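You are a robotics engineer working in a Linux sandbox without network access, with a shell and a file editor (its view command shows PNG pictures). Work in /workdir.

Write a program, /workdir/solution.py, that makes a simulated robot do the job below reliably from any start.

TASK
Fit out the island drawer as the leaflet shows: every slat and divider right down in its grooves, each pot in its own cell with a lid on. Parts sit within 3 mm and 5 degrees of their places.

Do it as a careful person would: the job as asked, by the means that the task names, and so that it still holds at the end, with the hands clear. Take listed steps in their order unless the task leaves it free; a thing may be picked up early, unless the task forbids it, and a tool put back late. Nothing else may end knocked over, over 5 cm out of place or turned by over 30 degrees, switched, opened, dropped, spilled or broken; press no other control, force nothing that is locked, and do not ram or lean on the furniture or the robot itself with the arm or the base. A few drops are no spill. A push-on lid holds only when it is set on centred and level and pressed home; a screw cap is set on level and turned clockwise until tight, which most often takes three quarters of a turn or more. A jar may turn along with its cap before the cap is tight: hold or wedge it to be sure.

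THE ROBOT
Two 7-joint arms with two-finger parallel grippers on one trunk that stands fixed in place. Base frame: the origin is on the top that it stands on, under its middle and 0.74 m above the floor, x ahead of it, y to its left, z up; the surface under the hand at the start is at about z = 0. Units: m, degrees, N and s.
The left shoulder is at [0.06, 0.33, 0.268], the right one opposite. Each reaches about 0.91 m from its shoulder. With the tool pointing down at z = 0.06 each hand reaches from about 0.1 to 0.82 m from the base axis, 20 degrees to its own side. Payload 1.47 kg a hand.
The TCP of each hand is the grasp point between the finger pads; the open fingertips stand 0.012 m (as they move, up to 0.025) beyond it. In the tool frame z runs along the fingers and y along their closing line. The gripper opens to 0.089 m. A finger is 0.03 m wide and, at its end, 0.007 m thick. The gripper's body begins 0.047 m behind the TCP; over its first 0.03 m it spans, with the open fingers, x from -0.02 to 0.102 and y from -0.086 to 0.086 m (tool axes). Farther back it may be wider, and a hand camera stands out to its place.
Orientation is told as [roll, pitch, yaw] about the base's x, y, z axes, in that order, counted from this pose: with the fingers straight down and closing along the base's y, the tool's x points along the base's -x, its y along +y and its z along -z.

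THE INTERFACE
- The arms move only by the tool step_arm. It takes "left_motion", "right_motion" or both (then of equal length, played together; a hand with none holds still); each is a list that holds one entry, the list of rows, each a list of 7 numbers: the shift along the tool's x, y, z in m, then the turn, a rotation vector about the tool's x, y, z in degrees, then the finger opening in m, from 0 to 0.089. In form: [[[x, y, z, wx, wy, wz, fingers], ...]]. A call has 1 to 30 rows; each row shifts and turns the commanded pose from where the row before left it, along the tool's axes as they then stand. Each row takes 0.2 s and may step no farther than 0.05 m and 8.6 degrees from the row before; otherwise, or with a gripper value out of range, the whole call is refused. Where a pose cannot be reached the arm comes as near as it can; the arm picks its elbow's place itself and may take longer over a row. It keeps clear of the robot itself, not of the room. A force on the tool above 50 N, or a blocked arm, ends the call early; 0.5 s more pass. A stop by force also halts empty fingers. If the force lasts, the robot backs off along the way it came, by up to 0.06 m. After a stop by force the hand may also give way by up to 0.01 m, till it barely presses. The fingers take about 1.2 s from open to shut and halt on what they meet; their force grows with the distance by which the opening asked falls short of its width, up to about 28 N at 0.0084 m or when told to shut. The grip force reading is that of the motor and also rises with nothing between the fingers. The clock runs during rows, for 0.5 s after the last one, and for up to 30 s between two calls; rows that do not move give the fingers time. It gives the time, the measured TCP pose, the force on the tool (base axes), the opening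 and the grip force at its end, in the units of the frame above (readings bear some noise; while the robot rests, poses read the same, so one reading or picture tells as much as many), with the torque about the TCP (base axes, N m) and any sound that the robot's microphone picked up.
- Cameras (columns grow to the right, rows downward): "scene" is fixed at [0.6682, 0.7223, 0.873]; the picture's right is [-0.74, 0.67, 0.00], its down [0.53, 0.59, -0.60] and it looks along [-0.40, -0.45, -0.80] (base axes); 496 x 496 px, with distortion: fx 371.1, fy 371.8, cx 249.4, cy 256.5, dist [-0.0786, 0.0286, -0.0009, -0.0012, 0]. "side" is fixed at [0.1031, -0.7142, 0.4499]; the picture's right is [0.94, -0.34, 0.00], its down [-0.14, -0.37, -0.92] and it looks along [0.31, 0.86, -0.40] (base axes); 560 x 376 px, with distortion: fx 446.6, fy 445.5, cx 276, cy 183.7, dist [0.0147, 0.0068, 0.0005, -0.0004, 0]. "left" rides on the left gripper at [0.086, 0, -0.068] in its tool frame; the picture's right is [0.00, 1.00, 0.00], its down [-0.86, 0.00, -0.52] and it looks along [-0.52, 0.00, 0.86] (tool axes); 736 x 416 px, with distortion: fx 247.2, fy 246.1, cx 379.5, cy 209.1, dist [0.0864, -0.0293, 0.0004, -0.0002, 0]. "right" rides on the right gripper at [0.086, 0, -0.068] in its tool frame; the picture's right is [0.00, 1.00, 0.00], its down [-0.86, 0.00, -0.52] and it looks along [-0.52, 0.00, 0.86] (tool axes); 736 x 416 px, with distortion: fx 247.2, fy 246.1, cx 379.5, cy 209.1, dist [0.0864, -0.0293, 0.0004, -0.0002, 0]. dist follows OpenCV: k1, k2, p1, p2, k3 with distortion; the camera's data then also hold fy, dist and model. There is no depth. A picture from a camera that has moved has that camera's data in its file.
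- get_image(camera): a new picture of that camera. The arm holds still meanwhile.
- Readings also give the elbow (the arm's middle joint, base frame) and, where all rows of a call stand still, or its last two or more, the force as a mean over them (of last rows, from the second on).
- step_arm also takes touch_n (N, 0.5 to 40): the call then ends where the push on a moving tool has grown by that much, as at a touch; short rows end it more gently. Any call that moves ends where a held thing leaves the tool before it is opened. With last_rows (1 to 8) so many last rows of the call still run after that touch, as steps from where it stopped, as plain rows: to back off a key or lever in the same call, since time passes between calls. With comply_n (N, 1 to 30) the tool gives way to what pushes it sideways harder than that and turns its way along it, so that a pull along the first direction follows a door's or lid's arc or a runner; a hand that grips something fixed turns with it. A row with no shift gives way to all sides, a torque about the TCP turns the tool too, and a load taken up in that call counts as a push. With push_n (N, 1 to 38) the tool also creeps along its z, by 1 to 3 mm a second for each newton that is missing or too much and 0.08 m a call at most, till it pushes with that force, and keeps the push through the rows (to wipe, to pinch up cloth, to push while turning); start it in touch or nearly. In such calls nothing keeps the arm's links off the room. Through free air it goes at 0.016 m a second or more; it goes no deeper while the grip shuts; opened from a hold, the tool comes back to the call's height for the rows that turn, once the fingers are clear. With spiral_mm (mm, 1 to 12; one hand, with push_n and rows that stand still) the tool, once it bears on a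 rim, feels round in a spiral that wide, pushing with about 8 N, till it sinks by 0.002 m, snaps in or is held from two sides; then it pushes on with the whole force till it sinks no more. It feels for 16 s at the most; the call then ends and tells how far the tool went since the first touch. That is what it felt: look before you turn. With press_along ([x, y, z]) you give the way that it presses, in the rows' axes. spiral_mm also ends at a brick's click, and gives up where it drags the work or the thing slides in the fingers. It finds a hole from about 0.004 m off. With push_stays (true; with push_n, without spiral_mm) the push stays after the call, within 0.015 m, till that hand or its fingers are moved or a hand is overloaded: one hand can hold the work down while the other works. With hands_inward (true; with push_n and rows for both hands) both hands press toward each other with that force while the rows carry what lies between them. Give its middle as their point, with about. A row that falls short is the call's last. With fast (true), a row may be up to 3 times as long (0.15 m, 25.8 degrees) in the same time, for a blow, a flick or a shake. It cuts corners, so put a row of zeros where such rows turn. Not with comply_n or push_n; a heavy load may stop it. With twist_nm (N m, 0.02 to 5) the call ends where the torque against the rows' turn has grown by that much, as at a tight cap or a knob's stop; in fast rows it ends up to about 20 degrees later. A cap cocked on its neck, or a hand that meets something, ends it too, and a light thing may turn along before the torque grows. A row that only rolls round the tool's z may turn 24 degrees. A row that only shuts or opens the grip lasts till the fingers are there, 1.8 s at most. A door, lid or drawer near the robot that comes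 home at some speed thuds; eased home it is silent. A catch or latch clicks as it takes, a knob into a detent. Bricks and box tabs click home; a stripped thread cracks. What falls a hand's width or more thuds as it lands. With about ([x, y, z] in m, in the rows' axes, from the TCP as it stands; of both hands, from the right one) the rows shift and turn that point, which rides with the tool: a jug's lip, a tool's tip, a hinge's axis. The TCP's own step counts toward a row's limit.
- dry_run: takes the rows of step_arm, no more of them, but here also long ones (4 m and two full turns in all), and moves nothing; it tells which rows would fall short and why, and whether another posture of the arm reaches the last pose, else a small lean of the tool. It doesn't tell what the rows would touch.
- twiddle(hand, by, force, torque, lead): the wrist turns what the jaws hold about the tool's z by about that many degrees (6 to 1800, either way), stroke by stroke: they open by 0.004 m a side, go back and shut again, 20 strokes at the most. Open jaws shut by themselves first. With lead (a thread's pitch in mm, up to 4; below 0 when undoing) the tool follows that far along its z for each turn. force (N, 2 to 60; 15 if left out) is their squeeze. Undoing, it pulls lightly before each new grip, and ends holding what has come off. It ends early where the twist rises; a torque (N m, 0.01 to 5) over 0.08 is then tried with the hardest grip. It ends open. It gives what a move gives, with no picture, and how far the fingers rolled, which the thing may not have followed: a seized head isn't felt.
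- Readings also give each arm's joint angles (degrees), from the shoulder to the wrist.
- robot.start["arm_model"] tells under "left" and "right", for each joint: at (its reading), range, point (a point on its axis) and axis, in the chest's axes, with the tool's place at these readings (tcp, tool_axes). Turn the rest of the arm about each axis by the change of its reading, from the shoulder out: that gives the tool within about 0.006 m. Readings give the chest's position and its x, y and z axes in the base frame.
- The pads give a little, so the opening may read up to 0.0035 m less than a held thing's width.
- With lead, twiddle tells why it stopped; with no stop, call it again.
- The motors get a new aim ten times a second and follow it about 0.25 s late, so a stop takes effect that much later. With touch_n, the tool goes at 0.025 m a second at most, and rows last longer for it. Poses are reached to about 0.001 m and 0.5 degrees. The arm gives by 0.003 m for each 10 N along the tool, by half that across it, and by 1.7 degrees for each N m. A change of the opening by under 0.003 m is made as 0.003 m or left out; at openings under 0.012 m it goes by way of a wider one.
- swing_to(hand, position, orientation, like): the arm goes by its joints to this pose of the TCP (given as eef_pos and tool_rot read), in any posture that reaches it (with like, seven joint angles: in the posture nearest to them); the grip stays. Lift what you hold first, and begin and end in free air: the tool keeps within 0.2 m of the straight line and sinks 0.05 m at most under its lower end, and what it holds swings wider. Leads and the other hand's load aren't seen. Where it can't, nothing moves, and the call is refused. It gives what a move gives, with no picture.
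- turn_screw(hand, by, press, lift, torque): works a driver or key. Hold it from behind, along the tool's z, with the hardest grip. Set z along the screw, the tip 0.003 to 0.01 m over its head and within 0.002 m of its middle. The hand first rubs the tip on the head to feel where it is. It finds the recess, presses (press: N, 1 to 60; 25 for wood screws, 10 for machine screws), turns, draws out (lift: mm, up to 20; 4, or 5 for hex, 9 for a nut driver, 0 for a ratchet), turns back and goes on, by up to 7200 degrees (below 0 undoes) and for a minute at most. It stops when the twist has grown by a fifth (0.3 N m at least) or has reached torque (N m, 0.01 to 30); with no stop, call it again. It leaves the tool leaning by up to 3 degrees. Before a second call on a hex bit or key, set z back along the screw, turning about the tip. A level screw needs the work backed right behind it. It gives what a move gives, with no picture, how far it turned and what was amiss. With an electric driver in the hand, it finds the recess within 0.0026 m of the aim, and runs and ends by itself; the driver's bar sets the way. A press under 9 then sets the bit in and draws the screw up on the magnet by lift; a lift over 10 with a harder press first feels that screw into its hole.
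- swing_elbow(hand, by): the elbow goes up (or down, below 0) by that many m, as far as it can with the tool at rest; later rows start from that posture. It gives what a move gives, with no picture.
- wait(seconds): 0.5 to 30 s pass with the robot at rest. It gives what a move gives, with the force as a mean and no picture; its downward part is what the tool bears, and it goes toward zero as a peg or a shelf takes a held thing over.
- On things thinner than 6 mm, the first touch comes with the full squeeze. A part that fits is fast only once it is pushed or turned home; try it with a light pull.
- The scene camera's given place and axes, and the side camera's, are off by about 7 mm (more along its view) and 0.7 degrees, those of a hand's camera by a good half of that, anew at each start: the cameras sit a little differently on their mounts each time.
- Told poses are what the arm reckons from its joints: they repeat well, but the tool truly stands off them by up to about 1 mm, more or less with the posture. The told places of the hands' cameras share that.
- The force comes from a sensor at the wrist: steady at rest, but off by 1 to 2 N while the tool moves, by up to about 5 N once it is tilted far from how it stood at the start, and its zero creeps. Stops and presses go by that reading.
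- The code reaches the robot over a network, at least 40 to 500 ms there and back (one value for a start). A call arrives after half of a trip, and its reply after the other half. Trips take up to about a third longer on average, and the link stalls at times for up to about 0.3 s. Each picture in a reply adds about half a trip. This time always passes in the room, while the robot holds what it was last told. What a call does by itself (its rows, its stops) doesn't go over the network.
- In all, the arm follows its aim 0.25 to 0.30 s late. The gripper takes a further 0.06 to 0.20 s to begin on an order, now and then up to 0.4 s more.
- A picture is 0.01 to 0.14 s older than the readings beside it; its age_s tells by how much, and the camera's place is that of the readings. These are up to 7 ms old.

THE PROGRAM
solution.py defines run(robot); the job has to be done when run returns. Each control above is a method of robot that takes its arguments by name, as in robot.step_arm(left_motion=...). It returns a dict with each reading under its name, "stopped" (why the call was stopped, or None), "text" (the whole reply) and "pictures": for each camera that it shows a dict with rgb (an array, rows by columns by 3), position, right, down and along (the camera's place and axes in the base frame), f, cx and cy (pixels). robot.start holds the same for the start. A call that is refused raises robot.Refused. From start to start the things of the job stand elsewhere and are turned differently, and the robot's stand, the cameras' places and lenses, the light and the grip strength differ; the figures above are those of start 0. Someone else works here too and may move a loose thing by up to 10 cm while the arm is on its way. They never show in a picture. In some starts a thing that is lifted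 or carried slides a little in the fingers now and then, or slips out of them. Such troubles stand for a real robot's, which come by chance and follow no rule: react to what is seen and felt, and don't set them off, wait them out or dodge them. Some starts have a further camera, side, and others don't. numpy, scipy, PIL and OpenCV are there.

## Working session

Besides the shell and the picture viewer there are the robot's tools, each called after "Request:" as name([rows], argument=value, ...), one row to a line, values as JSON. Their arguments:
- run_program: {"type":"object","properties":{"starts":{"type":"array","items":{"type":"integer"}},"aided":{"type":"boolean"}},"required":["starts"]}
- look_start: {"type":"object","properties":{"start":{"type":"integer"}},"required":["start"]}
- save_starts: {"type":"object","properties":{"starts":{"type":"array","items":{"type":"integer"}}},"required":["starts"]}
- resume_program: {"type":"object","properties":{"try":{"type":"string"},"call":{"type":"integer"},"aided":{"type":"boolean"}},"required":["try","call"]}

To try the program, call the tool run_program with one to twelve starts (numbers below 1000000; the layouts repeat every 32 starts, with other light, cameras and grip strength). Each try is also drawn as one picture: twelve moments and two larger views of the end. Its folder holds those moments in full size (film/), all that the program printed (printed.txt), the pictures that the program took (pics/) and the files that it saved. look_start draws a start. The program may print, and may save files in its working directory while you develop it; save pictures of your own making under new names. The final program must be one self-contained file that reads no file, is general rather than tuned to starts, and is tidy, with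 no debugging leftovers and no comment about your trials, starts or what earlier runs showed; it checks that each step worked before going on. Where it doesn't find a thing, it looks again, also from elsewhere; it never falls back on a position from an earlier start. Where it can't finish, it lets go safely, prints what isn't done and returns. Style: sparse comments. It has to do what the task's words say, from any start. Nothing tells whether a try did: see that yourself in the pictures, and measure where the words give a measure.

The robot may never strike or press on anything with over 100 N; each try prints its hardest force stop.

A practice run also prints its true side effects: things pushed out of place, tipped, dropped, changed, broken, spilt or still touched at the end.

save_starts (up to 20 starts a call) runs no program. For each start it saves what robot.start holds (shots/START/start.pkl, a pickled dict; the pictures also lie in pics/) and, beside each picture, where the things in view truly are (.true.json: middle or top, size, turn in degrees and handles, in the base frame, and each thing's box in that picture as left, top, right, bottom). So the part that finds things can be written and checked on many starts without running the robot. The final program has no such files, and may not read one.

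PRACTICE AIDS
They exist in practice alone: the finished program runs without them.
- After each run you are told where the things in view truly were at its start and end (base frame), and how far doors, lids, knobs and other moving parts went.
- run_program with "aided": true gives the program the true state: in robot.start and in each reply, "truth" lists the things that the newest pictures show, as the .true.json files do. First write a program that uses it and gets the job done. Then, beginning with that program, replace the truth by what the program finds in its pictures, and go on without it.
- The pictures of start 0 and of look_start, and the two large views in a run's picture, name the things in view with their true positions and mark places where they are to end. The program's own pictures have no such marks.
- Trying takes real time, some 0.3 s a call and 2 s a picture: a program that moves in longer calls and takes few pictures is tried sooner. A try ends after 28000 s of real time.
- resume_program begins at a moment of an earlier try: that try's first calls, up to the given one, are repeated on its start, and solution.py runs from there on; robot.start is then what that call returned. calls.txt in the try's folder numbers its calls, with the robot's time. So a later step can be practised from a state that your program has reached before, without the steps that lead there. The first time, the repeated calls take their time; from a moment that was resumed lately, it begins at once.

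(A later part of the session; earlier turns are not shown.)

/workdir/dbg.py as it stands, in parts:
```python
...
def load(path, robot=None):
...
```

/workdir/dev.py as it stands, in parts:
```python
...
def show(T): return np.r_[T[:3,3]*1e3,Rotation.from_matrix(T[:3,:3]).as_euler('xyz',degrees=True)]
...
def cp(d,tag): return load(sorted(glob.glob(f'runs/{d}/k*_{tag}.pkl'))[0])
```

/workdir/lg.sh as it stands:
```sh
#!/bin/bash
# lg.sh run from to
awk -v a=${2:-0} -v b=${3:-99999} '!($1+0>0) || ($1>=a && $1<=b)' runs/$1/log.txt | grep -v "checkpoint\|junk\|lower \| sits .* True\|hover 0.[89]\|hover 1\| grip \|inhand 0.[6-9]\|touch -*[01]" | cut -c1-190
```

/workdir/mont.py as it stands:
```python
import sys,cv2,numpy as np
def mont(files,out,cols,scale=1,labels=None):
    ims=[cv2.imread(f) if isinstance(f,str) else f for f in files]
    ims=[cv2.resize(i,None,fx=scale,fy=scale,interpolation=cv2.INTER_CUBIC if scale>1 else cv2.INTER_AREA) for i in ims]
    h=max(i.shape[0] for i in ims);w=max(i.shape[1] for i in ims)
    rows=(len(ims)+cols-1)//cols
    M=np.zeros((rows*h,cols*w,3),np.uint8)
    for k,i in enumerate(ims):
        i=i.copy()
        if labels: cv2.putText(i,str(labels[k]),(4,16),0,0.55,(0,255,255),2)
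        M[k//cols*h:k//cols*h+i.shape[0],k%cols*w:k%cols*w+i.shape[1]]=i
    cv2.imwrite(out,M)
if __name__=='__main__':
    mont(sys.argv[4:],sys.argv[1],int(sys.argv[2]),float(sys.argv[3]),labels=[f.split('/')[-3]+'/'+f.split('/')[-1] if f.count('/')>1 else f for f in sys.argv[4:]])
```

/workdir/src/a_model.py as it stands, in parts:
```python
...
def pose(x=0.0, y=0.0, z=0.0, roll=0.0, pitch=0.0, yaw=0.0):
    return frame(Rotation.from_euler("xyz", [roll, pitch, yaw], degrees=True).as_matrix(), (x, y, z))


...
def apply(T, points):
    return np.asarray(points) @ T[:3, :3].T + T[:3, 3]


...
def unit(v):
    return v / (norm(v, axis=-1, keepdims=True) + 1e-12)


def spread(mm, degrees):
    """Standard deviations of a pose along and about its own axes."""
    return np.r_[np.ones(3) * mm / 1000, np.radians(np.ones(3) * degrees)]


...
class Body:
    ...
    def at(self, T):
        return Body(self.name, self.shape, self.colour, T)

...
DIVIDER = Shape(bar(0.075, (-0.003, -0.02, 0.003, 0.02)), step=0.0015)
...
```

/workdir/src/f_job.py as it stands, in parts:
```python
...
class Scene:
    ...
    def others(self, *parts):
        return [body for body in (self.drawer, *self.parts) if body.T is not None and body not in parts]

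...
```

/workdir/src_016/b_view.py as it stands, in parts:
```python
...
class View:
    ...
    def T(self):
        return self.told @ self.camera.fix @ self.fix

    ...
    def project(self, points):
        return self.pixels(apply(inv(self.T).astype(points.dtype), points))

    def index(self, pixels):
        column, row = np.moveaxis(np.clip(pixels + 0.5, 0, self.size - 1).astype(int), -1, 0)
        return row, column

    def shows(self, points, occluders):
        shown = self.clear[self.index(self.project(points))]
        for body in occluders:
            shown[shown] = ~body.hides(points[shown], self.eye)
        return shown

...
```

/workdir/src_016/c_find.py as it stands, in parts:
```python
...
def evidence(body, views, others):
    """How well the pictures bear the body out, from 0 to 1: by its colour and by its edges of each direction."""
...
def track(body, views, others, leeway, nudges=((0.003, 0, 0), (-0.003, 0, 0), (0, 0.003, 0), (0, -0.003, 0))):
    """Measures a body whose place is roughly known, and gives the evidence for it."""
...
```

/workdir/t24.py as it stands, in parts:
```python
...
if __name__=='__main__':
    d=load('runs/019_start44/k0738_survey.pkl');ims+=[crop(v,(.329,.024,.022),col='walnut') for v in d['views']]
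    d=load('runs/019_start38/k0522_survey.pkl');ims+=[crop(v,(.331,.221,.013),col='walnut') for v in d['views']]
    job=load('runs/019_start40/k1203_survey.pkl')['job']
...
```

View /workdir/tmp/a.png

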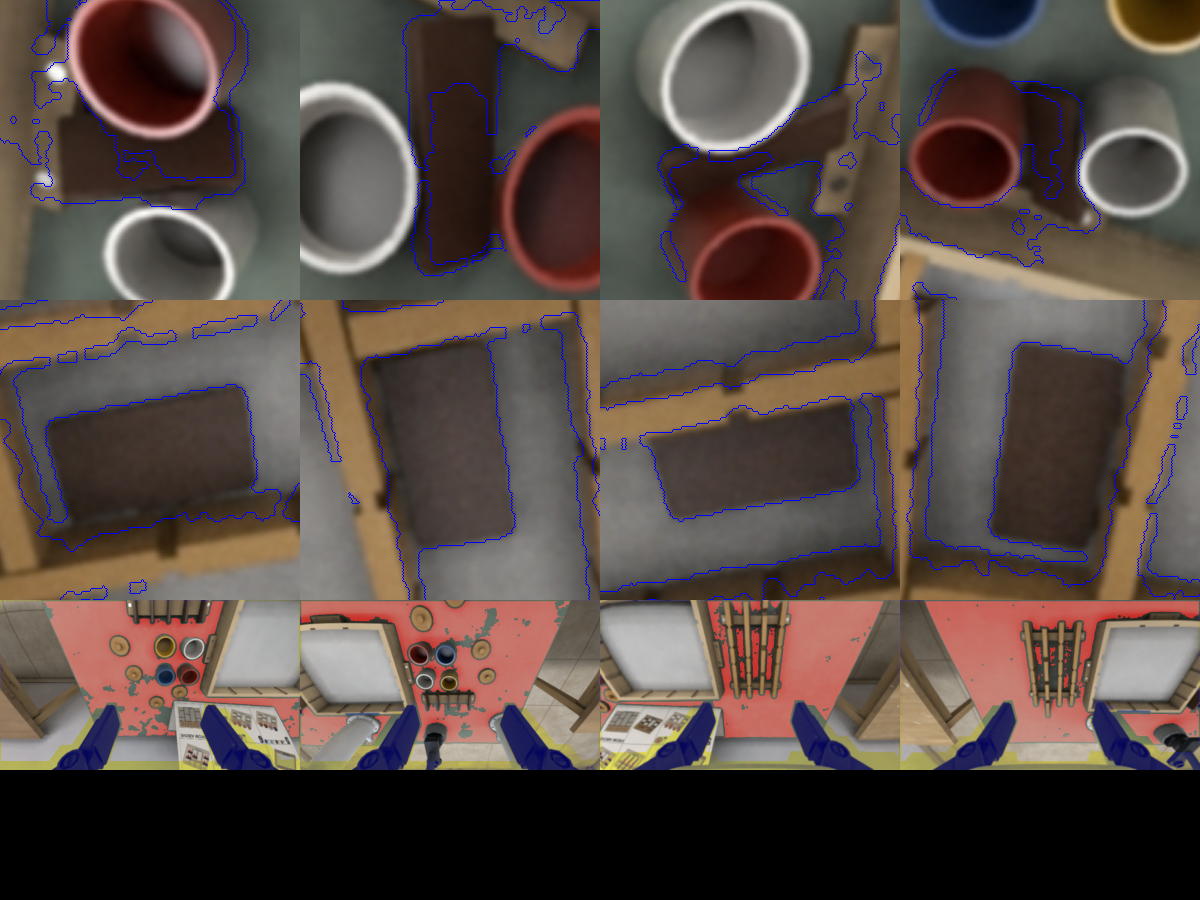

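```bash
cd /workdir && cat > t25.py <<'E'
from dev import *
def chroma(b,views,oth):
    P=apply(b.T,b.shape.filling*(.85,1,.7));o=[]
    for v in views:
        if abs(unit(v.eye-b.T[:3,3])@b.T[:3,1])<.25: continue
        l=np.log(v.image[v.index(v.project(P[v.shows(P,oth)]))]+8);o.append(l[:,::2]-l[:,1:2])
    return np.vstack(o+[np.zeros((0,2))])
def inside(c,s,e,w):
    s,e=np.array(s),np.array(e);t=np.clip((c-s)@(e-s)/norm(e-s)**2,0,1);return (norm(c-s-t[:,None]*(e-s),axis=1)<w).mean()
C=[]
for s in (38,39,40,41,42,43,44,46):
    job=cp(f'019_start{s}','cp0')['job']
    C.append(np.vstack([chroma(p,job.overviews[:4],job.others(p)) for p in job.parts if p.shape is DIVIDER]))
d=load('runs/019_start44/k0738_survey.pkl');b=Body('divider',DIVIDER,'walnut',pose(.329,.024,.022,45,0,-67))
c=[b.at(pose(.329,.024,.022,r,p,-67)) for r in(-45,45) for p in (-15,-8,0,8,15)];b=max(c,key=lambda b:track(b,d['views'],d['job'].others(),spread(3,5)));print(show(b.T),evidence(b,d['views'],d['job'].others()))
C.append(chroma(b,d['views'],d['job'].others()))
d=load('runs/019_start38/k0522_survey.pkl');b=b.at(pose(.331,.221,.013,90,0,0));C.append(chroma(b,d['views'],d['job'].others()))
print(track(b,d['views'],d['job'].others(),spread((3,.3,3),(.3,5,.3))),show(b.T))
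for c in C: print(np.quantile(c,(.05,.5,.95),axis=0).T.ravel(),np.array([inside(c,(.15,-.08),(.32,-.34),.08),inside(c,(.18,-.11),(.4,-.33),.1)]))
E
python3 t25.py; for r in "41 1430 1580" "46 1295 1345" "42 1604 1630"; do set -- $r; ./lg.sh 019_start$1 $2 $3 | grep "lid\|SETB" | grep -v "review\|found" | cut -c1-150; done
```

```text
[329.3   24.25  20.04  42.69  10.4  -67.13] 0.5742162642056519
0.894541144223234 [331.04 221.35  12.62  90.07  -0.12   0.1 ]
[ 0.16  0.23  0.28 -0.4  -0.31 -0.11] [0.74 0.37]
[ 0.16  0.24  0.28 -0.36 -0.29 -0.11] [0.96 0.77]
[ 0.14  0.2   0.25 -0.29 -0.24 -0.1 ] [0.88 0.78]
[ 0.14  0.21  0.27 -0.32 -0.25 -0.1 ] [0.9  0.78]
[ 0.15  0.23  0.28 -0.39 -0.3  -0.11] [0.79 0.51]
[ 0.15  0.22  0.27 -0.34 -0.28 -0.11] [0.88 0.65]
[ 0.15  0.22  0.28 -0.32 -0.25 -0.1 ] [0.94 0.85]
[ 0.15  0.21  0.26 -0.33 -0.26 -0.09] [0.91 0.75]
[ 0.21  0.35  0.44 -0.25 -0.21 -0.09] [0.33 0.86]
[ 0.12  0.18  0.25 -0.18 -0.1  -0.04] [1.   0.99]
1430 HANDOVER lid right [496.1 137.4 14.3 -180.0 38.2 159.7] [503.9 134.6 33.1 0 6.83 -20.3] 0.05342
1440 SETBACK the fingers met something [506.9 129.2 77.9 176.1 -5.8 163.3] true[-1.2 -0.6 1.4] tilt144
1505 HANDOVER lid left [497.0 136.6 12.3 180.0 39.5 160.9] [493.7 140.3 31.6 9.53 -6.43 171.5] 0.05342
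1514 SETBACK the fingers met something [503.1 150.9 79.0 167.4 8.9 -11.7] true[-1.7 -0.6 -1.1] tilt144
1578 HANDOVER lid right [495.5 137.2 14.3 180.0 36.2 156.3] [508.7 131.4 29.1 -0 8.78 -23.7] 0.05342
1295 HANDOVER lid left [559.5 128.9 15.9 -180.0 38.1 156.2] [561.6 128.0 35.5 0 -6.92 156.2] 0.05342
1304 SETBACK the fingers met something [570.8 123.9 80.6 178.4 8.5 -25.2] true[-0.2 -0.9 0.5] tilt144
1318 HANDOVER lid left [560.8 126.8 15.2 180.0 37.6 154.6] [562.1 126.2 26.3 0 -7.43 154.6] 0.05342
1327 SETBACK the fingers met something [569.0 123.9 71.7 179.1 8.4 -26.2] true[-0.3 -0.6 0] tilt144
1341 HANDOVER lid left [560.7 126.7 14.6 180.0 37.2 155.4] [553.5 131.2 32.8 9.05 6.14 168.5] 0.05342
1604 HANDOVER lid left [512.8 103.6 15.5 -180.0 37.0 -111.7] [517.9 104.2 40.5 9.02 -6.02 55.3] 0.05342
1613 SETBACK the fingers met something [521.6 96.2 85.9 172.0 5 -125.1] true[-89.7 189.1 54.2]
1627 HANDOVER lid left [513.5 102.7 14.8 -180.0 37.9 -110.5] [508.9 88.1 35.7 25.7 1.06 31.7] 0.05342
```

```bash
cd /workdir && cat raw.sh; for r in "41 1439 right" "41 1513 left" "46 1303 left" "46 1326 left" "42 1612 left"; do set -- $r; ./raw.sh 019_start$1 $2 $3 | cut -c1-330; done; grep -h "^1\(43[0-9]\|58[0-9]\) " runs/019_start41/log.txt | grep "hover\|grip"; grep -h "^1\(29[6-9]\|30[0-3]\|32[0-6]\|34[2-9]\|350\) " runs/019_start46/log.txt | grep "hover\|grip"
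```

```text
#!/bin/bash
# raw.sh run call side
awk -v n=$2 '/^###/{p=($2==n)} p' runs/$1/raw.txt | grep -v -e "^chest" -e "^$( [ $3 = left ] && echo right || echo left)_" | cut -c1-500
### 1439 step_arm {'right_motion': ([-0.0006, -0.002, 0.0512, -2.1309, 0.0415, -2.1302], 12, 0.06741999809587078), 'touch_n': 4} 
 clock: 2713.2
right_eef_pos: [0.5038, 0.1337, 0.0388]
right_tool_rot: [3.7, 5.9, -17.0]
right_ft_force: [1.1, -0.4, -0.5]
right_ft_torque: [0.06, 0.18, 0.02]
right_finger_gap: 0.0669
right_finger_force: 0.0
right_joint angles: [40.4, 45.9, 5.1, 82.4, 4.2, 51.5, -121.4]
right_elbow: [0.245, -0.166, 0.434]
right joints allow a turn about the tool's z of: [320.0, -80.0]
stopped in row 12 (right hand): the force on the tool changed by as much as was asked; the commanded pose now lies on the row's line, as far along as the tool got
### 1513 step_arm {'left_motion': ([0.0006, -0.0006, 0.0494, -0.5767, -0.5776, 0.5789], 11, 0.06741999809587079), 'touch_n': 4} 
 clock: 2846.1
left_eef_pos: [0.5051, 0.1506, 0.0824]
left_tool_rot: [12.4, -8.5, 168.3]
left_ft_force: [-0.4, -1.9, 1.8]
left_ft_torque: [0.28, -0.18, -0.1]
left_finger_gap: 0.0669
left_finger_force: 0.1
left_joint angles: [16.9, 18.6, 0.0, 117.9, 16.8, 52.0, -5.2]
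left_elbow: [0.197, 0.288, 0.5291]
left joints allow a turn about the tool's z of: [220.0, -190.0]
stopped in row 3 (left hand): the force on the tool changed by as much as was asked; the commanded pose now lies on the row's line, as far along as the tool got
### 1303 step_arm {'left_motion': ([0.0001, 0.0001, 0.0519, -0.1585, -0.6445, 0.1588], 11, 0.06741999809587078), 'touch_n': 4} 
 clock: 2761.3
left_eef_pos: [0.5694, 0.1246, 0.0829]
left_tool_rot: [1.3, -7.9, 154.9]
left_ft_force: [0.4, 0.1, 0.2]
left_ft_torque: [-0.02, 0.03, -0.02]
left_finger_gap: 0.0668
left_finger_force: 0.0
left_joint angles: [21.1, 30.4, 0.6, 98.7, 0.5, 58.8, -3.6]
left_elbow: [0.24, 0.26, 0.494]
left joints allow a turn about the tool's z of: [200.0, -210.0]
stopped in row 3 (left hand): the force on the tool changed by as much as was asked; the commanded pose now lies on the row's line, as far along as the tool got
### 1326 step_arm {'left_motion': ([0.0001, 0.0, 0.0505, -0.1093, -0.3475, 0.1096], 11, 0.06741999809587078), 'touch_n': 4} 
 clock: 2811.0
left_eef_pos: [0.5689, 0.123, 0.0729]
left_tool_rot: [0.9, -7.9, 153.9]
left_ft_force: [-0.4, 0.3, 0.8]
left_ft_torque: [-0.05, -0.07, -0.02]
left_finger_gap: 0.0668
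left_finger_force: 0.0
left_joint angles: [20.9, 31.3, 1.3, 99.1, -0.4, 57.5, -3.7]
left_elbow: [0.2441, 0.2588, 0.4911]
left joints allow a turn about the tool's z of: [200.0, -210.0]
stopped in row 4 (left hand): the force on the tool changed by as much as was asked; the commanded pose now lies on the row's line, as far along as the tool got
### 1612 step_arm {'left_motion': ([-0.0012, 0.0017, 0.052, 1.5826, 0.732, 0.8973], 11, 0.06041999809587077), 'touch_n': 4} 
 clock: 3459.1
left_eef_pos: [0.5172, 0.1024, 0.0457]
left_tool_rot: [8.0, -5.0, 54.9]
left_ft_force: [-0.2, 2.5, 1.5]
left_ft_torque: [-0.28, 0.1, 0.01]
left_finger_gap: 0.0605
left_finger_force: 0.0
left_joint angles: [28.5, 27.4, 0.0, 110.9, -7.8, 49.4, -90.7]
left_elbow: [0.2191, 0.243, 0.504]
left joints allow a turn about the tool's z of: [120.0, -310.0]
stopped in row 11 (left hand): the force on the tool changed by as much as was asked; the commanded pose now lies on the row's line, as far along as the tool got
1434  hover 0.8 [0.03 -0.1 -0.73 -1.82 -1.01 0.01] true[-0.7 -0.5 0.1] tilt144
1437  hover 0.76 [0.46 0.17 0.53 -4.84 -0.97 0.01] true[-1.2 -0.6 1.4] tilt144
1582  hover 0.78 [-0.11 -0.03 -0.51 -1.52 -0.59 0.01] true[-0.3 -0.3 0.2] tilt144
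1585  hover 0.79 [-0.03 -0 -1.22 -0.23 0.59 -0] true[0.1 -0.5 -0.3] tilt144
1588  grip 0.0531 [-0.02 -0.29 -0.72]
1298  hover 0.78 [-2.03 -1.26 1.22 1.69 1.06 0.02] true[-1.1 -0.8 -1.2] tilt144
1301  hover 0.84 [-0.25 -1.57 2.04 1.91 1.71 0.04] true[-0.2 -0.9 0.5] tilt144
1321  hover 0.79 [-0.07 -0.27 -0.18 0.88 0.79 0.01] true[-0.6 -0.6 -0.4] tilt144
1324  hover 0.84 [0.46 -0.41 0.02 1.04 1.13 0.01] true[-0.3 -0.6 0] tilt144
1344  hover 0.84 [0.18 -0.46 -0.35 0.77 -0.03 -0] true[-0.2 -0.4 0.2] tilt144
1347  hover 0.76 [-0.32 -0.81 -0.6 1.28 -0.09 -0] true[-0.2 -0 -0.3] tilt144
1350  grip 0.0535 [0.01 0.18 0.45]
```

```bash
cd /workdir && wc -l src/*.py && cat src/a_model.py src/b_view.py
```

```text
  249 src/a_model.py
  183 src/b_view.py
  179 src/c_find.py
  176 src/d_hand.py
  175 src/e_grip.py
  596 src/f_job.py
 1558 total
"""Fits out the island drawer: cross slat, grooved slats, dividers, pots and lids.

The hand cameras are calibrated on the drawer. Parts are found by colour and measured by fitting
their edges, then fed into their places by touch. Lengths are in m; poses are 4 x 4 matrices.
"""
import heapq
import itertools
from collections import Counter, namedtuple
from contextlib import suppress
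from functools import cache

import cv2
import numpy as np
from numpy.linalg import inv, norm
from scipy.spatial.transform import Rotation

# ---------------------------------------------------------------- geometry

X, Y, Z = np.eye(3)


def frame(turn=np.eye(3), position=(0, 0, 0)):
    T = np.eye(4)
    T[:3, :3], T[:3, 3] = turn, position
    return T


def pose(x=0.0, y=0.0, z=0.0, roll=0.0, pitch=0.0, yaw=0.0):
    return frame(Rotation.from_euler("xyz", [roll, pitch, yaw], degrees=True).as_matrix(), (x, y, z))


def from_twist(v):
    return frame(Rotation.from_rotvec(v[3:]).as_matrix(), v[:3])


def to_twist(T):
    return np.r_[T[:3, 3], Rotation.from_matrix(T[:3, :3]).as_rotvec()]


def apply(T, points):
    return np.asarray(points) @ T[:3, :3].T + T[:3, 3]


def shifted(T, by):
    return frame(T[:3, :3], T[:3, 3] + by)


def heading(T):
    return np.degrees(np.arctan2(T[1, 0], T[0, 0]))


def tilt(T):
    return np.degrees(np.arccos(np.clip(T[2, 2], -1, 1)))


def unit(v):
    return v / (norm(v, axis=-1, keepdims=True) + 1e-12)


def spread(mm, degrees):
    """Standard deviations of a pose along and about its own axes."""
    return np.r_[np.ones(3) * mm / 1000, np.radians(np.ones(3) * degrees)]


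def lattice(low, high, step):
    axes = [np.linspace(a, b, max(2, int(np.ceil((b - a) / step)) + 1)) for a, b in zip(low, high)]
    return np.stack(np.meshgrid(*axes, indexing="ij"), -1).reshape(-1, 3)


def circle(count):
    a = np.arange(count) * 2 * np.pi / count
    return np.c_[np.cos(a), np.sin(a), np.zeros(count)]


class Shape:
    """A union of boxes (low, high) or of coaxial discs (radius, foot, top), with samples of its edges."""

    def __init__(self, boxes=(), discs=(), mouth=None, step=0.002):
        self.boxes = np.array(boxes, float).reshape(-1, 2, 3)
        self.discs = np.array(discs, float).reshape(-1, 3)
        self.round = len(self.discs) > 0
        bounds = np.array([*self.boxes, *([(-r, -r, a), (r, r, b)] for r, a, b in self.discs)])
        self.low, self.high = bounds[:, 0].min(0), bounds[:, 1].max(0)
        self.corners = lattice(self.low, self.high, 1)
        self.radius = norm(self.corners, axis=1).max()
        edges = np.concatenate([*self.box_edges(step), *self.disc_edges(step)], axis=1)
        point, _, a, b = edges
        filled = sum(self.distance(point + 5e-5 * (s * a + t * b)) < 0 for s in (-1, 1) for t in (-1, 1))
        edges = edges[:, (filled == 1) | (filled == 3)]
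        if mouth:
            edges = np.concatenate([edges, self.ring(mouth, self.high[2], 1, step)], axis=1)
            edges[2, -int(2 * np.pi * mouth / step):] = Z
        self.points, self.tangents, self.normals = edges[0], edges[1], edges[2:]
        inner = lattice(self.low + 1e-4, self.high - 1e-4, 2 * step)
        self.filling = inner[self.distance(inner) < 0]

    def box_edges(self, step):
        for (low, high), axis, s, t in itertools.product(self.boxes, range(3), (-1, 1), (-1, 1)):
            along, a, b = np.roll(np.eye(3), -axis, 0)
            count = max(1, int((high - low)[axis] / step))
            share = (np.arange(count)[:, None] + 0.5) / count * along + (s > 0) * a + (t > 0) * b
            yield np.array(np.broadcast_arrays(low + share * (high - low), along, s * a, t * b))

    def disc_edges(self, step):
        for radius, foot, top in self.discs:
            yield self.ring(radius, foot, -1, step)
            yield self.ring(radius, top, 1, step)

    @staticmethod
    def ring(radius, height, facing, step):
        out = circle(int(2 * np.pi * radius / step))
        return np.array(np.broadcast_arrays(radius * out + height * Z, np.cross(Z, out), out, facing * Z))

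    def distance(self, points):
        if self.round:
            r, foot, top = self.discs.T
            z = points[:, 2:]
            beyond = np.stack([norm(points[:, :2], axis=1)[:, None] - r, np.maximum(foot - z, z - top)], -1)
        else:
            beyond = np.maximum(self.boxes[:, 0] - points[:, None], points[:, None] - self.boxes[:, 1])
        return (norm(np.maximum(beyond, 0), axis=2) + np.minimum(beyond.max(2), 0)).min(1)

    def hides(self, points, eye):
        """Tells for each point whether the shape lies between it and the eye."""
        ray = unit(eye - points)
        ray[np.abs(ray) < 1e-9] = 1e-9
        a, b = (self.low - points) / ray, (self.high - points) / ray
        result = np.maximum(a, b).min(1) > np.maximum(np.minimum(a, b).max(1), 0)
        points, ray = points[result], ray[result]
        if self.round:
            r, foot, top = self.discs.T
            square = (ray[:, :2] ** 2).sum(1, keepdims=True)
            middle = -(points * ray)[:, :2].sum(1, keepdims=True) / square
            half = np.sqrt(np.maximum(middle**2 + (r**2 - (points[:, :2] ** 2).sum(1, keepdims=True)) / square, 0))
            a = np.stack([middle - half, (foot - points[:, 2:]) / ray[:, 2:]], -1)
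            b = np.stack([middle + half, (top - points[:, 2:]) / ray[:, 2:]], -1)
        else:
            a, b = ((self.boxes[:, k] - points[:, None]) / ray[:, None] for k in (0, 1))
        enter, leave = np.minimum(a, b).max(2), np.maximum(a, b).min(2)
        result[result] = ((leave > np.maximum(enter, 0) + 1e-4) & (enter < norm(eye - points, axis=1)[:, None])).any(1)
        return result

    def outline(self, eye):
        """Points and tangents of the edges, with the flanks of discs as seen from the eye."""
        points, tangents = [self.points], [self.tangents]
        for (r, foot, top), side in itertools.product(self.discs, (-1, 1)):
            if norm(eye[:2]) > 1.2 * r:
                a = np.arctan2(eye[1], eye[0]) + side * np.arccos(r / norm(eye[:2]))
                heights = np.arange(foot + 0.001, top, 0.002)[:, None]
                points.append((r + 1e-5) * np.array([np.cos(a), np.sin(a), 0]) + heights * Z)
                tangents.append(np.ones_like(heights) * Z)
        return np.vstack(points), np.vstack(tangents)


class Body:
    def __init__(self, name, shape, colour, T=None):
        self.name, self.shape, self.colour, self.T = name, shape, colour, T

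    def at(self, T):
        return Body(self.name, self.shape, self.colour, T)

    def distance(self, points, within=0.03):
        """Signed distances, capped at a value beyond which they don't matter."""
        local = apply(inv(self.T), points)
        near = ((local > self.shape.low - within) & (local < self.shape.high + within)).all(1)
        result = np.full(len(local), within)
        result[near] = np.minimum(self.shape.distance(local[near]), within)
        return result

    def hides(self, points, eye):
        back = inv(self.T)
        return self.shape.hides(apply(back, points), apply(back, eye))


# ---------------------------------------------------------------- the kit
# In the drawer's frame x runs from the taped front to the back and y to the left.

INSIDE = (0.135, 0.158)
WALL, RIM, FLOOR = 0.013, 0.0558, 0.01
SLAT_TOP = FLOOR + 0.042
PITCH = 0.082
CROSS_X = 0.063
DIVIDER_XS = (-0.088, -0.039, 0.010)
CELL_X = 0.102
WIDE_GROOVE, NARROW_GROOVE, GROOVE_DEPTH = 0.0134, 0.0074, 0.004


def bar(length, section, cuts=()):
    """Boxes of a bar along x; a section is (y0, z0, y1, z1) and a cut is (x, width, what is left)."""
    pieces, x = [], -length / 2
    for middle, width, left in cuts:
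        pieces += [(x, middle - width / 2, section), (middle - width / 2, middle + width / 2, left)]
        x = middle + width / 2
    return np.array([[(a, *s[:2]), (b, *s[2:])] for a, b, s in [*pieces, (x, length / 2, section)]])


def drawer_boxes():
    def wall(length, inside, grooves):
        left = (inside + GROOVE_DEPTH, 0, inside + WALL, RIM)
        return bar(length, (inside, 0, inside + WALL, RIM), [(*groove, left) for groove in grooves])

    side = wall(2 * INSIDE[0], INSIDE[1], [*((x, NARROW_GROOVE) for x in DIVIDER_XS), (CROSS_X, WIDE_GROOVE)])
    end = wall(2 * (INSIDE[1] + WALL), INSIDE[0], [(k * PITCH, WIDE_GROOVE) for k in (-1, 0, 1)])[:, :, [1, 0, 2]]
    bottom = [[(-INSIDE[0], -INSIDE[1], 0), (*INSIDE, FLOOR)]]
    return np.sort(np.concatenate([side, side * (1, -1, 1), end, end * (-1, 1, 1), bottom]), axis=1)


SLAT_SECTION = (-0.006, -0.021, 0.006, 0.021)
DRAWER = Shape(drawer_boxes(), step=0.004)
DRAWER.filling = DRAWER.filling[DRAWER.filling[:, 2] > RIM - 0.01]
CROSS = Shape(bar(0.323, SLAT_SECTION, [(k * PITCH, 0.0155, (-0.006, -0.021, 0.006, 0)) for k in (-1, 0, 1)]))
SLAT = Shape(bar(0.277, SLAT_SECTION, [*((x, NARROW_GROOVE, (-0.0025, -0.021, 0.0025, 0.021)) for x in DIVIDER_XS),
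                                       (CROSS_X, WIDE_GROOVE, (-0.006, 0, 0.006, 0.021))]))
DIVIDER = Shape(bar(0.075, (-0.003, -0.02, 0.003, 0.02)), step=0.0015)
POT = Shape(discs=[(0.027, -0.027, 0.027)], mouth=0.0235)
POT.filling = POT.filling[norm(POT.filling[:, :2], axis=1) > 0.021]
LID = Shape(discs=[(0.022, -0.013, -0.006), (0.0267, -0.006, -0.002), (0.0072, -0.002, 0.012)], step=0.0015)
KNOB = Shape(discs=LID.discs[2:], step=0.0015)

# The leaflet's plan: columns count from the left and grooves from the front.
DIVIDER_PLAN = ((0, 0), (0, 2), (2, 1), (3, 0), (3, 2))
POT_PLAN = ("blue", "white", "red", "yellow")


def column_y(column):
    return (1.5 - column) * PITCH


# ---------------------------------------------------------------- the gripper, in the tool's frame

DOWN = frame(np.diag([-1.0, 1.0, -1.0]))
MOUNT = pose(0.0865, 0, -0.0672, pitch=-31.15) @ pose(yaw=90)
OPEN = 0.089


def fingertip(gap):
    """How far the fingertips stand beyond the TCP at this opening."""
    return np.interp(gap, (0, 0.012, 0.03, 0.054, 0.07, OPEN), (0.025, 0.0254, 0.025, 0.0224, 0.019, 0.0126))


def gripper_boxes(gap):
    y, tip = gap / 2, fingertip(gap)
    finger = np.array([[(-0.015, y, tip - 0.055), (0.015, y + 0.007, tip)],
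                       [(-0.015, y, tip - 0.055), (0.015, y + 0.014, tip - 0.0073)],
                       [(-0.017, y - 0.002, tip - 0.06), (0.017, y + 0.019, tip - 0.04)],
                       [(-0.02, y / 2, -0.05), (0.02, y + 0.036, tip - 0.052)]])
    housing = [[(-0.04, -0.08, -0.15), (0.04, 0.08, -0.047)], [(0.04, -0.025, -0.11), (0.112, 0.025, -0.047)],
               [(-0.05, -0.05, -0.3), (0.05, 0.05, -0.15)]]
    return np.sort(np.concatenate([finger, finger * (1, -1, 1), housing]), axis=1)


# ---------------------------------------------------------------- pictures

BENCH_RGB = np.array([99.0, 110.0, 100.0])
FLOOR_GREY = 175

# A colour is a strip in the plane of log(R/G) and log(B/G): its ends, half its width, its range of brightness.
COLOURS = {
    "oak": ((0.22, -0.36), (0.31, -0.63), 0.07, (30, 400)),
    "pale": ((0.10, -0.19), (0.16, -0.29), 0.07, (50, 400)),
    "walnut": ((0.15, -0.08), (0.32, -0.34), 0.08, (10, 135)),
    "red": ((0.4, -0.05), (1.3, -0.35), 0.2, (15, 400)),
    "yellow": ((0.18, -0.7), (0.35, -1.65), 0.16, (20, 400)),
    "blue": ((-0.12, 0.18), (-0.58, 0.58), 0.14, (15, 400)),
    "white": ((0.01, -0.02), (0.07, -0.11), 0.05, (40, 400)),
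    "bench": ((-0.085, -0.09), (-0.11, -0.12), 0.04, (40, 160)),
}
DIRECTIONS = 8


class Camera:
    """What is learnt about a hand camera: how it sits on its mount, and its colour gains."""

    def __init__(self):
        self.fix = np.eye(4)
        self.calibrated = False
        self.gain = None

    def balance_on_bench(self, rgb):
        pixels = cv2.blur(rgb, (5, 5))[::4, ::4].reshape(-1, 3) + 1.0
        pixels = pixels[pixels[:, 1] > 0.5 * np.median(pixels[:, 1])]
        greenness = pixels[:, 1] / (0.7 * pixels[:, 0] + 0.3 * pixels[:, 2])
        self.gain = BENCH_RGB / np.median(pixels[greenness > np.quantile(greenness, 0.75)], axis=0)


class View:
    def __init__(self, picture, camera, gap):
        self.camera, self.rgb, self.gap = camera, np.ascontiguousarray(picture["rgb"]), gap
        axes = np.array([picture["right"], picture["down"], picture["along"]]).T
        self.told = frame(Rotation.from_matrix(axes).as_matrix(), picture["position"])
        self.fix = np.eye(4)
        self.focal = np.array([picture["f"], picture.get("fy", picture["f"])], np.float32)
        self.centre = np.array([picture["cx"], picture["cy"]], np.float32) - 0.45
        self.distortion = [float(k) for k in picture.get("dist", np.zeros(5))]
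        self.size = np.array(self.rgb.shape[1::-1])
        if camera.gain is None:
            camera.balance_on_bench(self.rgb)
        self.develop()

    def develop(self):
        self.image = cv2.GaussianBlur((self.rgb * self.camera.gain).astype(np.float32), (0, 0), 0.7)
        self.maps = {}
        covered = np.zeros(self.rgb.shape[:2], np.uint8)
        covered[-20:] = covered[0] = covered[:, 0] = covered[:, -1] = 1
        to_camera = inv(MOUNT @ self.camera.fix)
        for low, high in gripper_boxes(self.gap)[:8]:
            corners = self.pixels(apply(to_camera, lattice(low, high, 1)))
            cv2.fillConvexPoly(covered, cv2.convexHull(np.round(corners).astype(np.int32)), 1)
        margin = 5 if self.camera.calibrated else 25
        self.clear = cv2.dilate(covered, np.ones((margin, margin), np.uint8)) == 0

    @property
    def T(self):
        return self.told @ self.camera.fix @ self.fix

    @property
    def eye(self):
        return self.T[:3, 3]

    @property
    def tool(self):
        return self.T @ inv(MOUNT @ self.camera.fix)

    def pixels(self, local):
        k1, k2, p1, p2, k3 = self.distortion
        depth = np.maximum(local[..., 2], 1e-4)
        x, y = local[..., 0] / depth, local[..., 1] / depth
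        r2 = np.minimum(x * x + y * y, 3.2)
        radial = 1 + r2 * (k1 + r2 * (k2 + r2 * k3)) + np.clip(2 * (p1 * y + p2 * x), -0.1, 0.1)
        return np.stack([x * radial + p2 * r2, y * radial + p1 * r2], -1) * self.focal + self.centre

    def project(self, points):
        return self.pixels(apply(inv(self.T).astype(points.dtype), points))

    def index(self, pixels):
        column, row = np.moveaxis(np.clip(pixels + 0.5, 0, self.size - 1).astype(int), -1, 0)
        return row, column

    def shows(self, points, occluders):
        shown = self.clear[self.index(self.project(points))]
        for body in occluders:
            shown[shown] = ~body.hides(points[shown], self.eye)
        return shown

    def coloured(self, colour, points):
        if colour not in self.maps:
            start, end, width, (darkest, brightest) = (np.float32(v) for v in COLOURS[colour])
            log = np.log(self.image + 8)
            chroma = log[..., ::2] - log[..., 1:2] - start
            share = np.clip(chroma @ (end - start) / norm(end - start) ** 2, 0, 1)
            near = norm(chroma - share[..., None] * (end - start), axis=2) < width
            brightness = self.image.max(2)
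            mask = (near & (brightness > darkest) & (brightness < brightest)).astype(np.float32)
            self.maps[colour] = (cv2.blur(mask, (5, 5)) > (0.9 if colour == "bench" else 0.3)) & self.clear
        return self.maps[colour][self.index(self.project(points))]

    def edge_map(self, blur):
        """For each direction, how near each pixel is to an edge that runs that way."""
        if blur not in self.maps:
            gx, gy = (cv2.Sobel(self.image, cv2.CV_32F, *order) / 8 for order in ((1, 0), (0, 1)))
            xx, xy, yy = ((a * b).sum(2) / (norm(self.image, axis=2) + 20) for a, b in ((gx, gx), (gx, gy), (gy, gy)))
            across, contrast = np.arctan2(2 * xy, xx - yy) / 2, np.sqrt(xx + yy)
            crest = cv2.Canny(*((100 * contrast * f(across)).astype(np.int16) for f in (np.cos, np.sin)), 20, 35,
                              L2gradient=True) > 0
            layers = []
            for k in range(DIRECTIONS):
                fitting = crest & (np.abs(np.cos(across - k * np.pi / DIRECTIONS)) < 0.4)
                layers.append(cv2.distanceTransform((~fitting).astype(np.uint8), cv2.DIST_L2, 3))
            self.maps[blur] = (255 / (1 + (np.minimum(layers, 99) / blur) ** 2)).astype(np.uint8)
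        return self.maps[blur]

    def nearest_edges(self, pixels, normals, reach):
        """Offsets along the normals to the likeliest edges, and the edges' contrasts."""
        steps = np.arange(-reach - 1, reach + 1.01, 0.5)
        line = pixels[:, None] + steps[:, None] * normals[:, None]
        profile = 0
        for aside in (-1, 0, 1):
            at = (line + aside * (normals[:, ::-1] * (1, -1))[:, None]).astype(np.float32)
            profile = profile + cv2.remap(self.image, at, None, cv2.INTER_CUBIC, borderMode=cv2.BORDER_REPLICATE) / 3
        slope = norm(profile[:, 2:] - profile[:, :-2], axis=2)
        level = np.sqrt(norm(profile[:, 2:-2], axis=2) + 20)
        before, here, after, steps = slope[:, :-2], slope[:, 1:-1], slope[:, 2:], steps[2:-2]
        contrast = ((here > before) & (here >= after)) * here / level
        best = np.arange(len(pixels)), (contrast * np.exp(-0.85 * (steps / reach) ** 2)).argmax(1)
        bend = np.minimum(before[best] - 2 * here[best] + after[best], -1e-6)
        return steps[best[1]] + np.clip(0.25 * (before[best] - after[best]) / bend, -0.5, 0.5), contrast[best]

    def match(self, body, occluders, reach):
        """Pairs the body's visible edge points with edges in the picture."""
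        points, tangents = body.shape.outline(apply(inv(body.T), self.eye))
        world = apply(body.T, points)
        pixels = self.project(world)
        run = (self.project(apply(body.T, points + 1e-4 * tangents)) - pixels) / 1e-4
        keep = norm(run, axis=1) * norm(world - self.eye, axis=1) > 0.3 * self.focal[0]
        keep[keep] = self.shows(world[keep], [body, *occluders])
        normals = unit(run[keep])[:, ::-1] * (1, -1)
        offsets, contrast = self.nearest_edges(pixels[keep], normals, reach) if keep.any() else np.zeros((2, 0))
        return points[keep], tangents[keep], normals, offsets, contrast


def fit(body, views, occluders, reaches, leeway, view_leeway=spread(0.01, 0.002), mount_leeway=None):
    """Lays the body's edges on those in the pictures, moving it, each view and the mount within their leeways."""
    origin, camera = body.T.copy(), views[0].camera
    stiffness = 1 / np.r_[leeway, spread(1e-4, 1e-5) if mount_leeway is None else mount_leeway,
                          np.tile(view_leeway, len(views))] ** 2
    for reach in reaches:
        slopes, errors, trust = [], [], []
        for k, view in enumerate(views):
            points, _, normals, offsets, contrast = view.match(body, occluders, reach)
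            to_camera = inv(view.T) @ body.T
            local = apply(to_camera, points)
            pixels = view.pixels(local)
            pull = np.stack([((view.pixels(local + 1e-5 * e) - pixels) * normals).sum(1) / 1e-5 for e in (X, Y, Z)], 1)
            own = pull @ to_camera[:3, :3]
            J = np.zeros((len(points), len(stiffness)))
            J[:, :6] = np.c_[own, np.cross(points, own)]
            J[:, 6:12] = J[:, 12 + 6 * k:18 + 6 * k] = -np.c_[pull, np.cross(local, pull)]
            slopes.append(J)
            errors.append(offsets)
            trust.append(np.clip((contrast - 0.15) / 0.8, 0, 1))
        J, errors, trust = np.vstack(slopes), np.concatenate(errors), np.concatenate(trust)
        strayed = np.concatenate([to_twist(inv(origin) @ body.T), to_twist(camera.fix) * (mount_leeway is not None),
                                  *(to_twist(view.fix) for view in views)])
        step = np.zeros(len(stiffness))
        for scale in np.linspace(0.8, 0.2, 8) * reach:
            weighted = J.T * (trust / (1 + ((errors - J @ step) / scale) ** 2))
            step = np.linalg.solve(weighted @ J + np.diag(stiffness), weighted @ errors - stiffness * strayed)
        body.T = body.T @ from_twist(step[:6])
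        if mount_leeway is not None:
            camera.fix = camera.fix @ from_twist(step[6:12])
        for view, twist in zip(views, step[12:].reshape(-1, 6)):
            view.fix = view.fix @ from_twist(twist)
```

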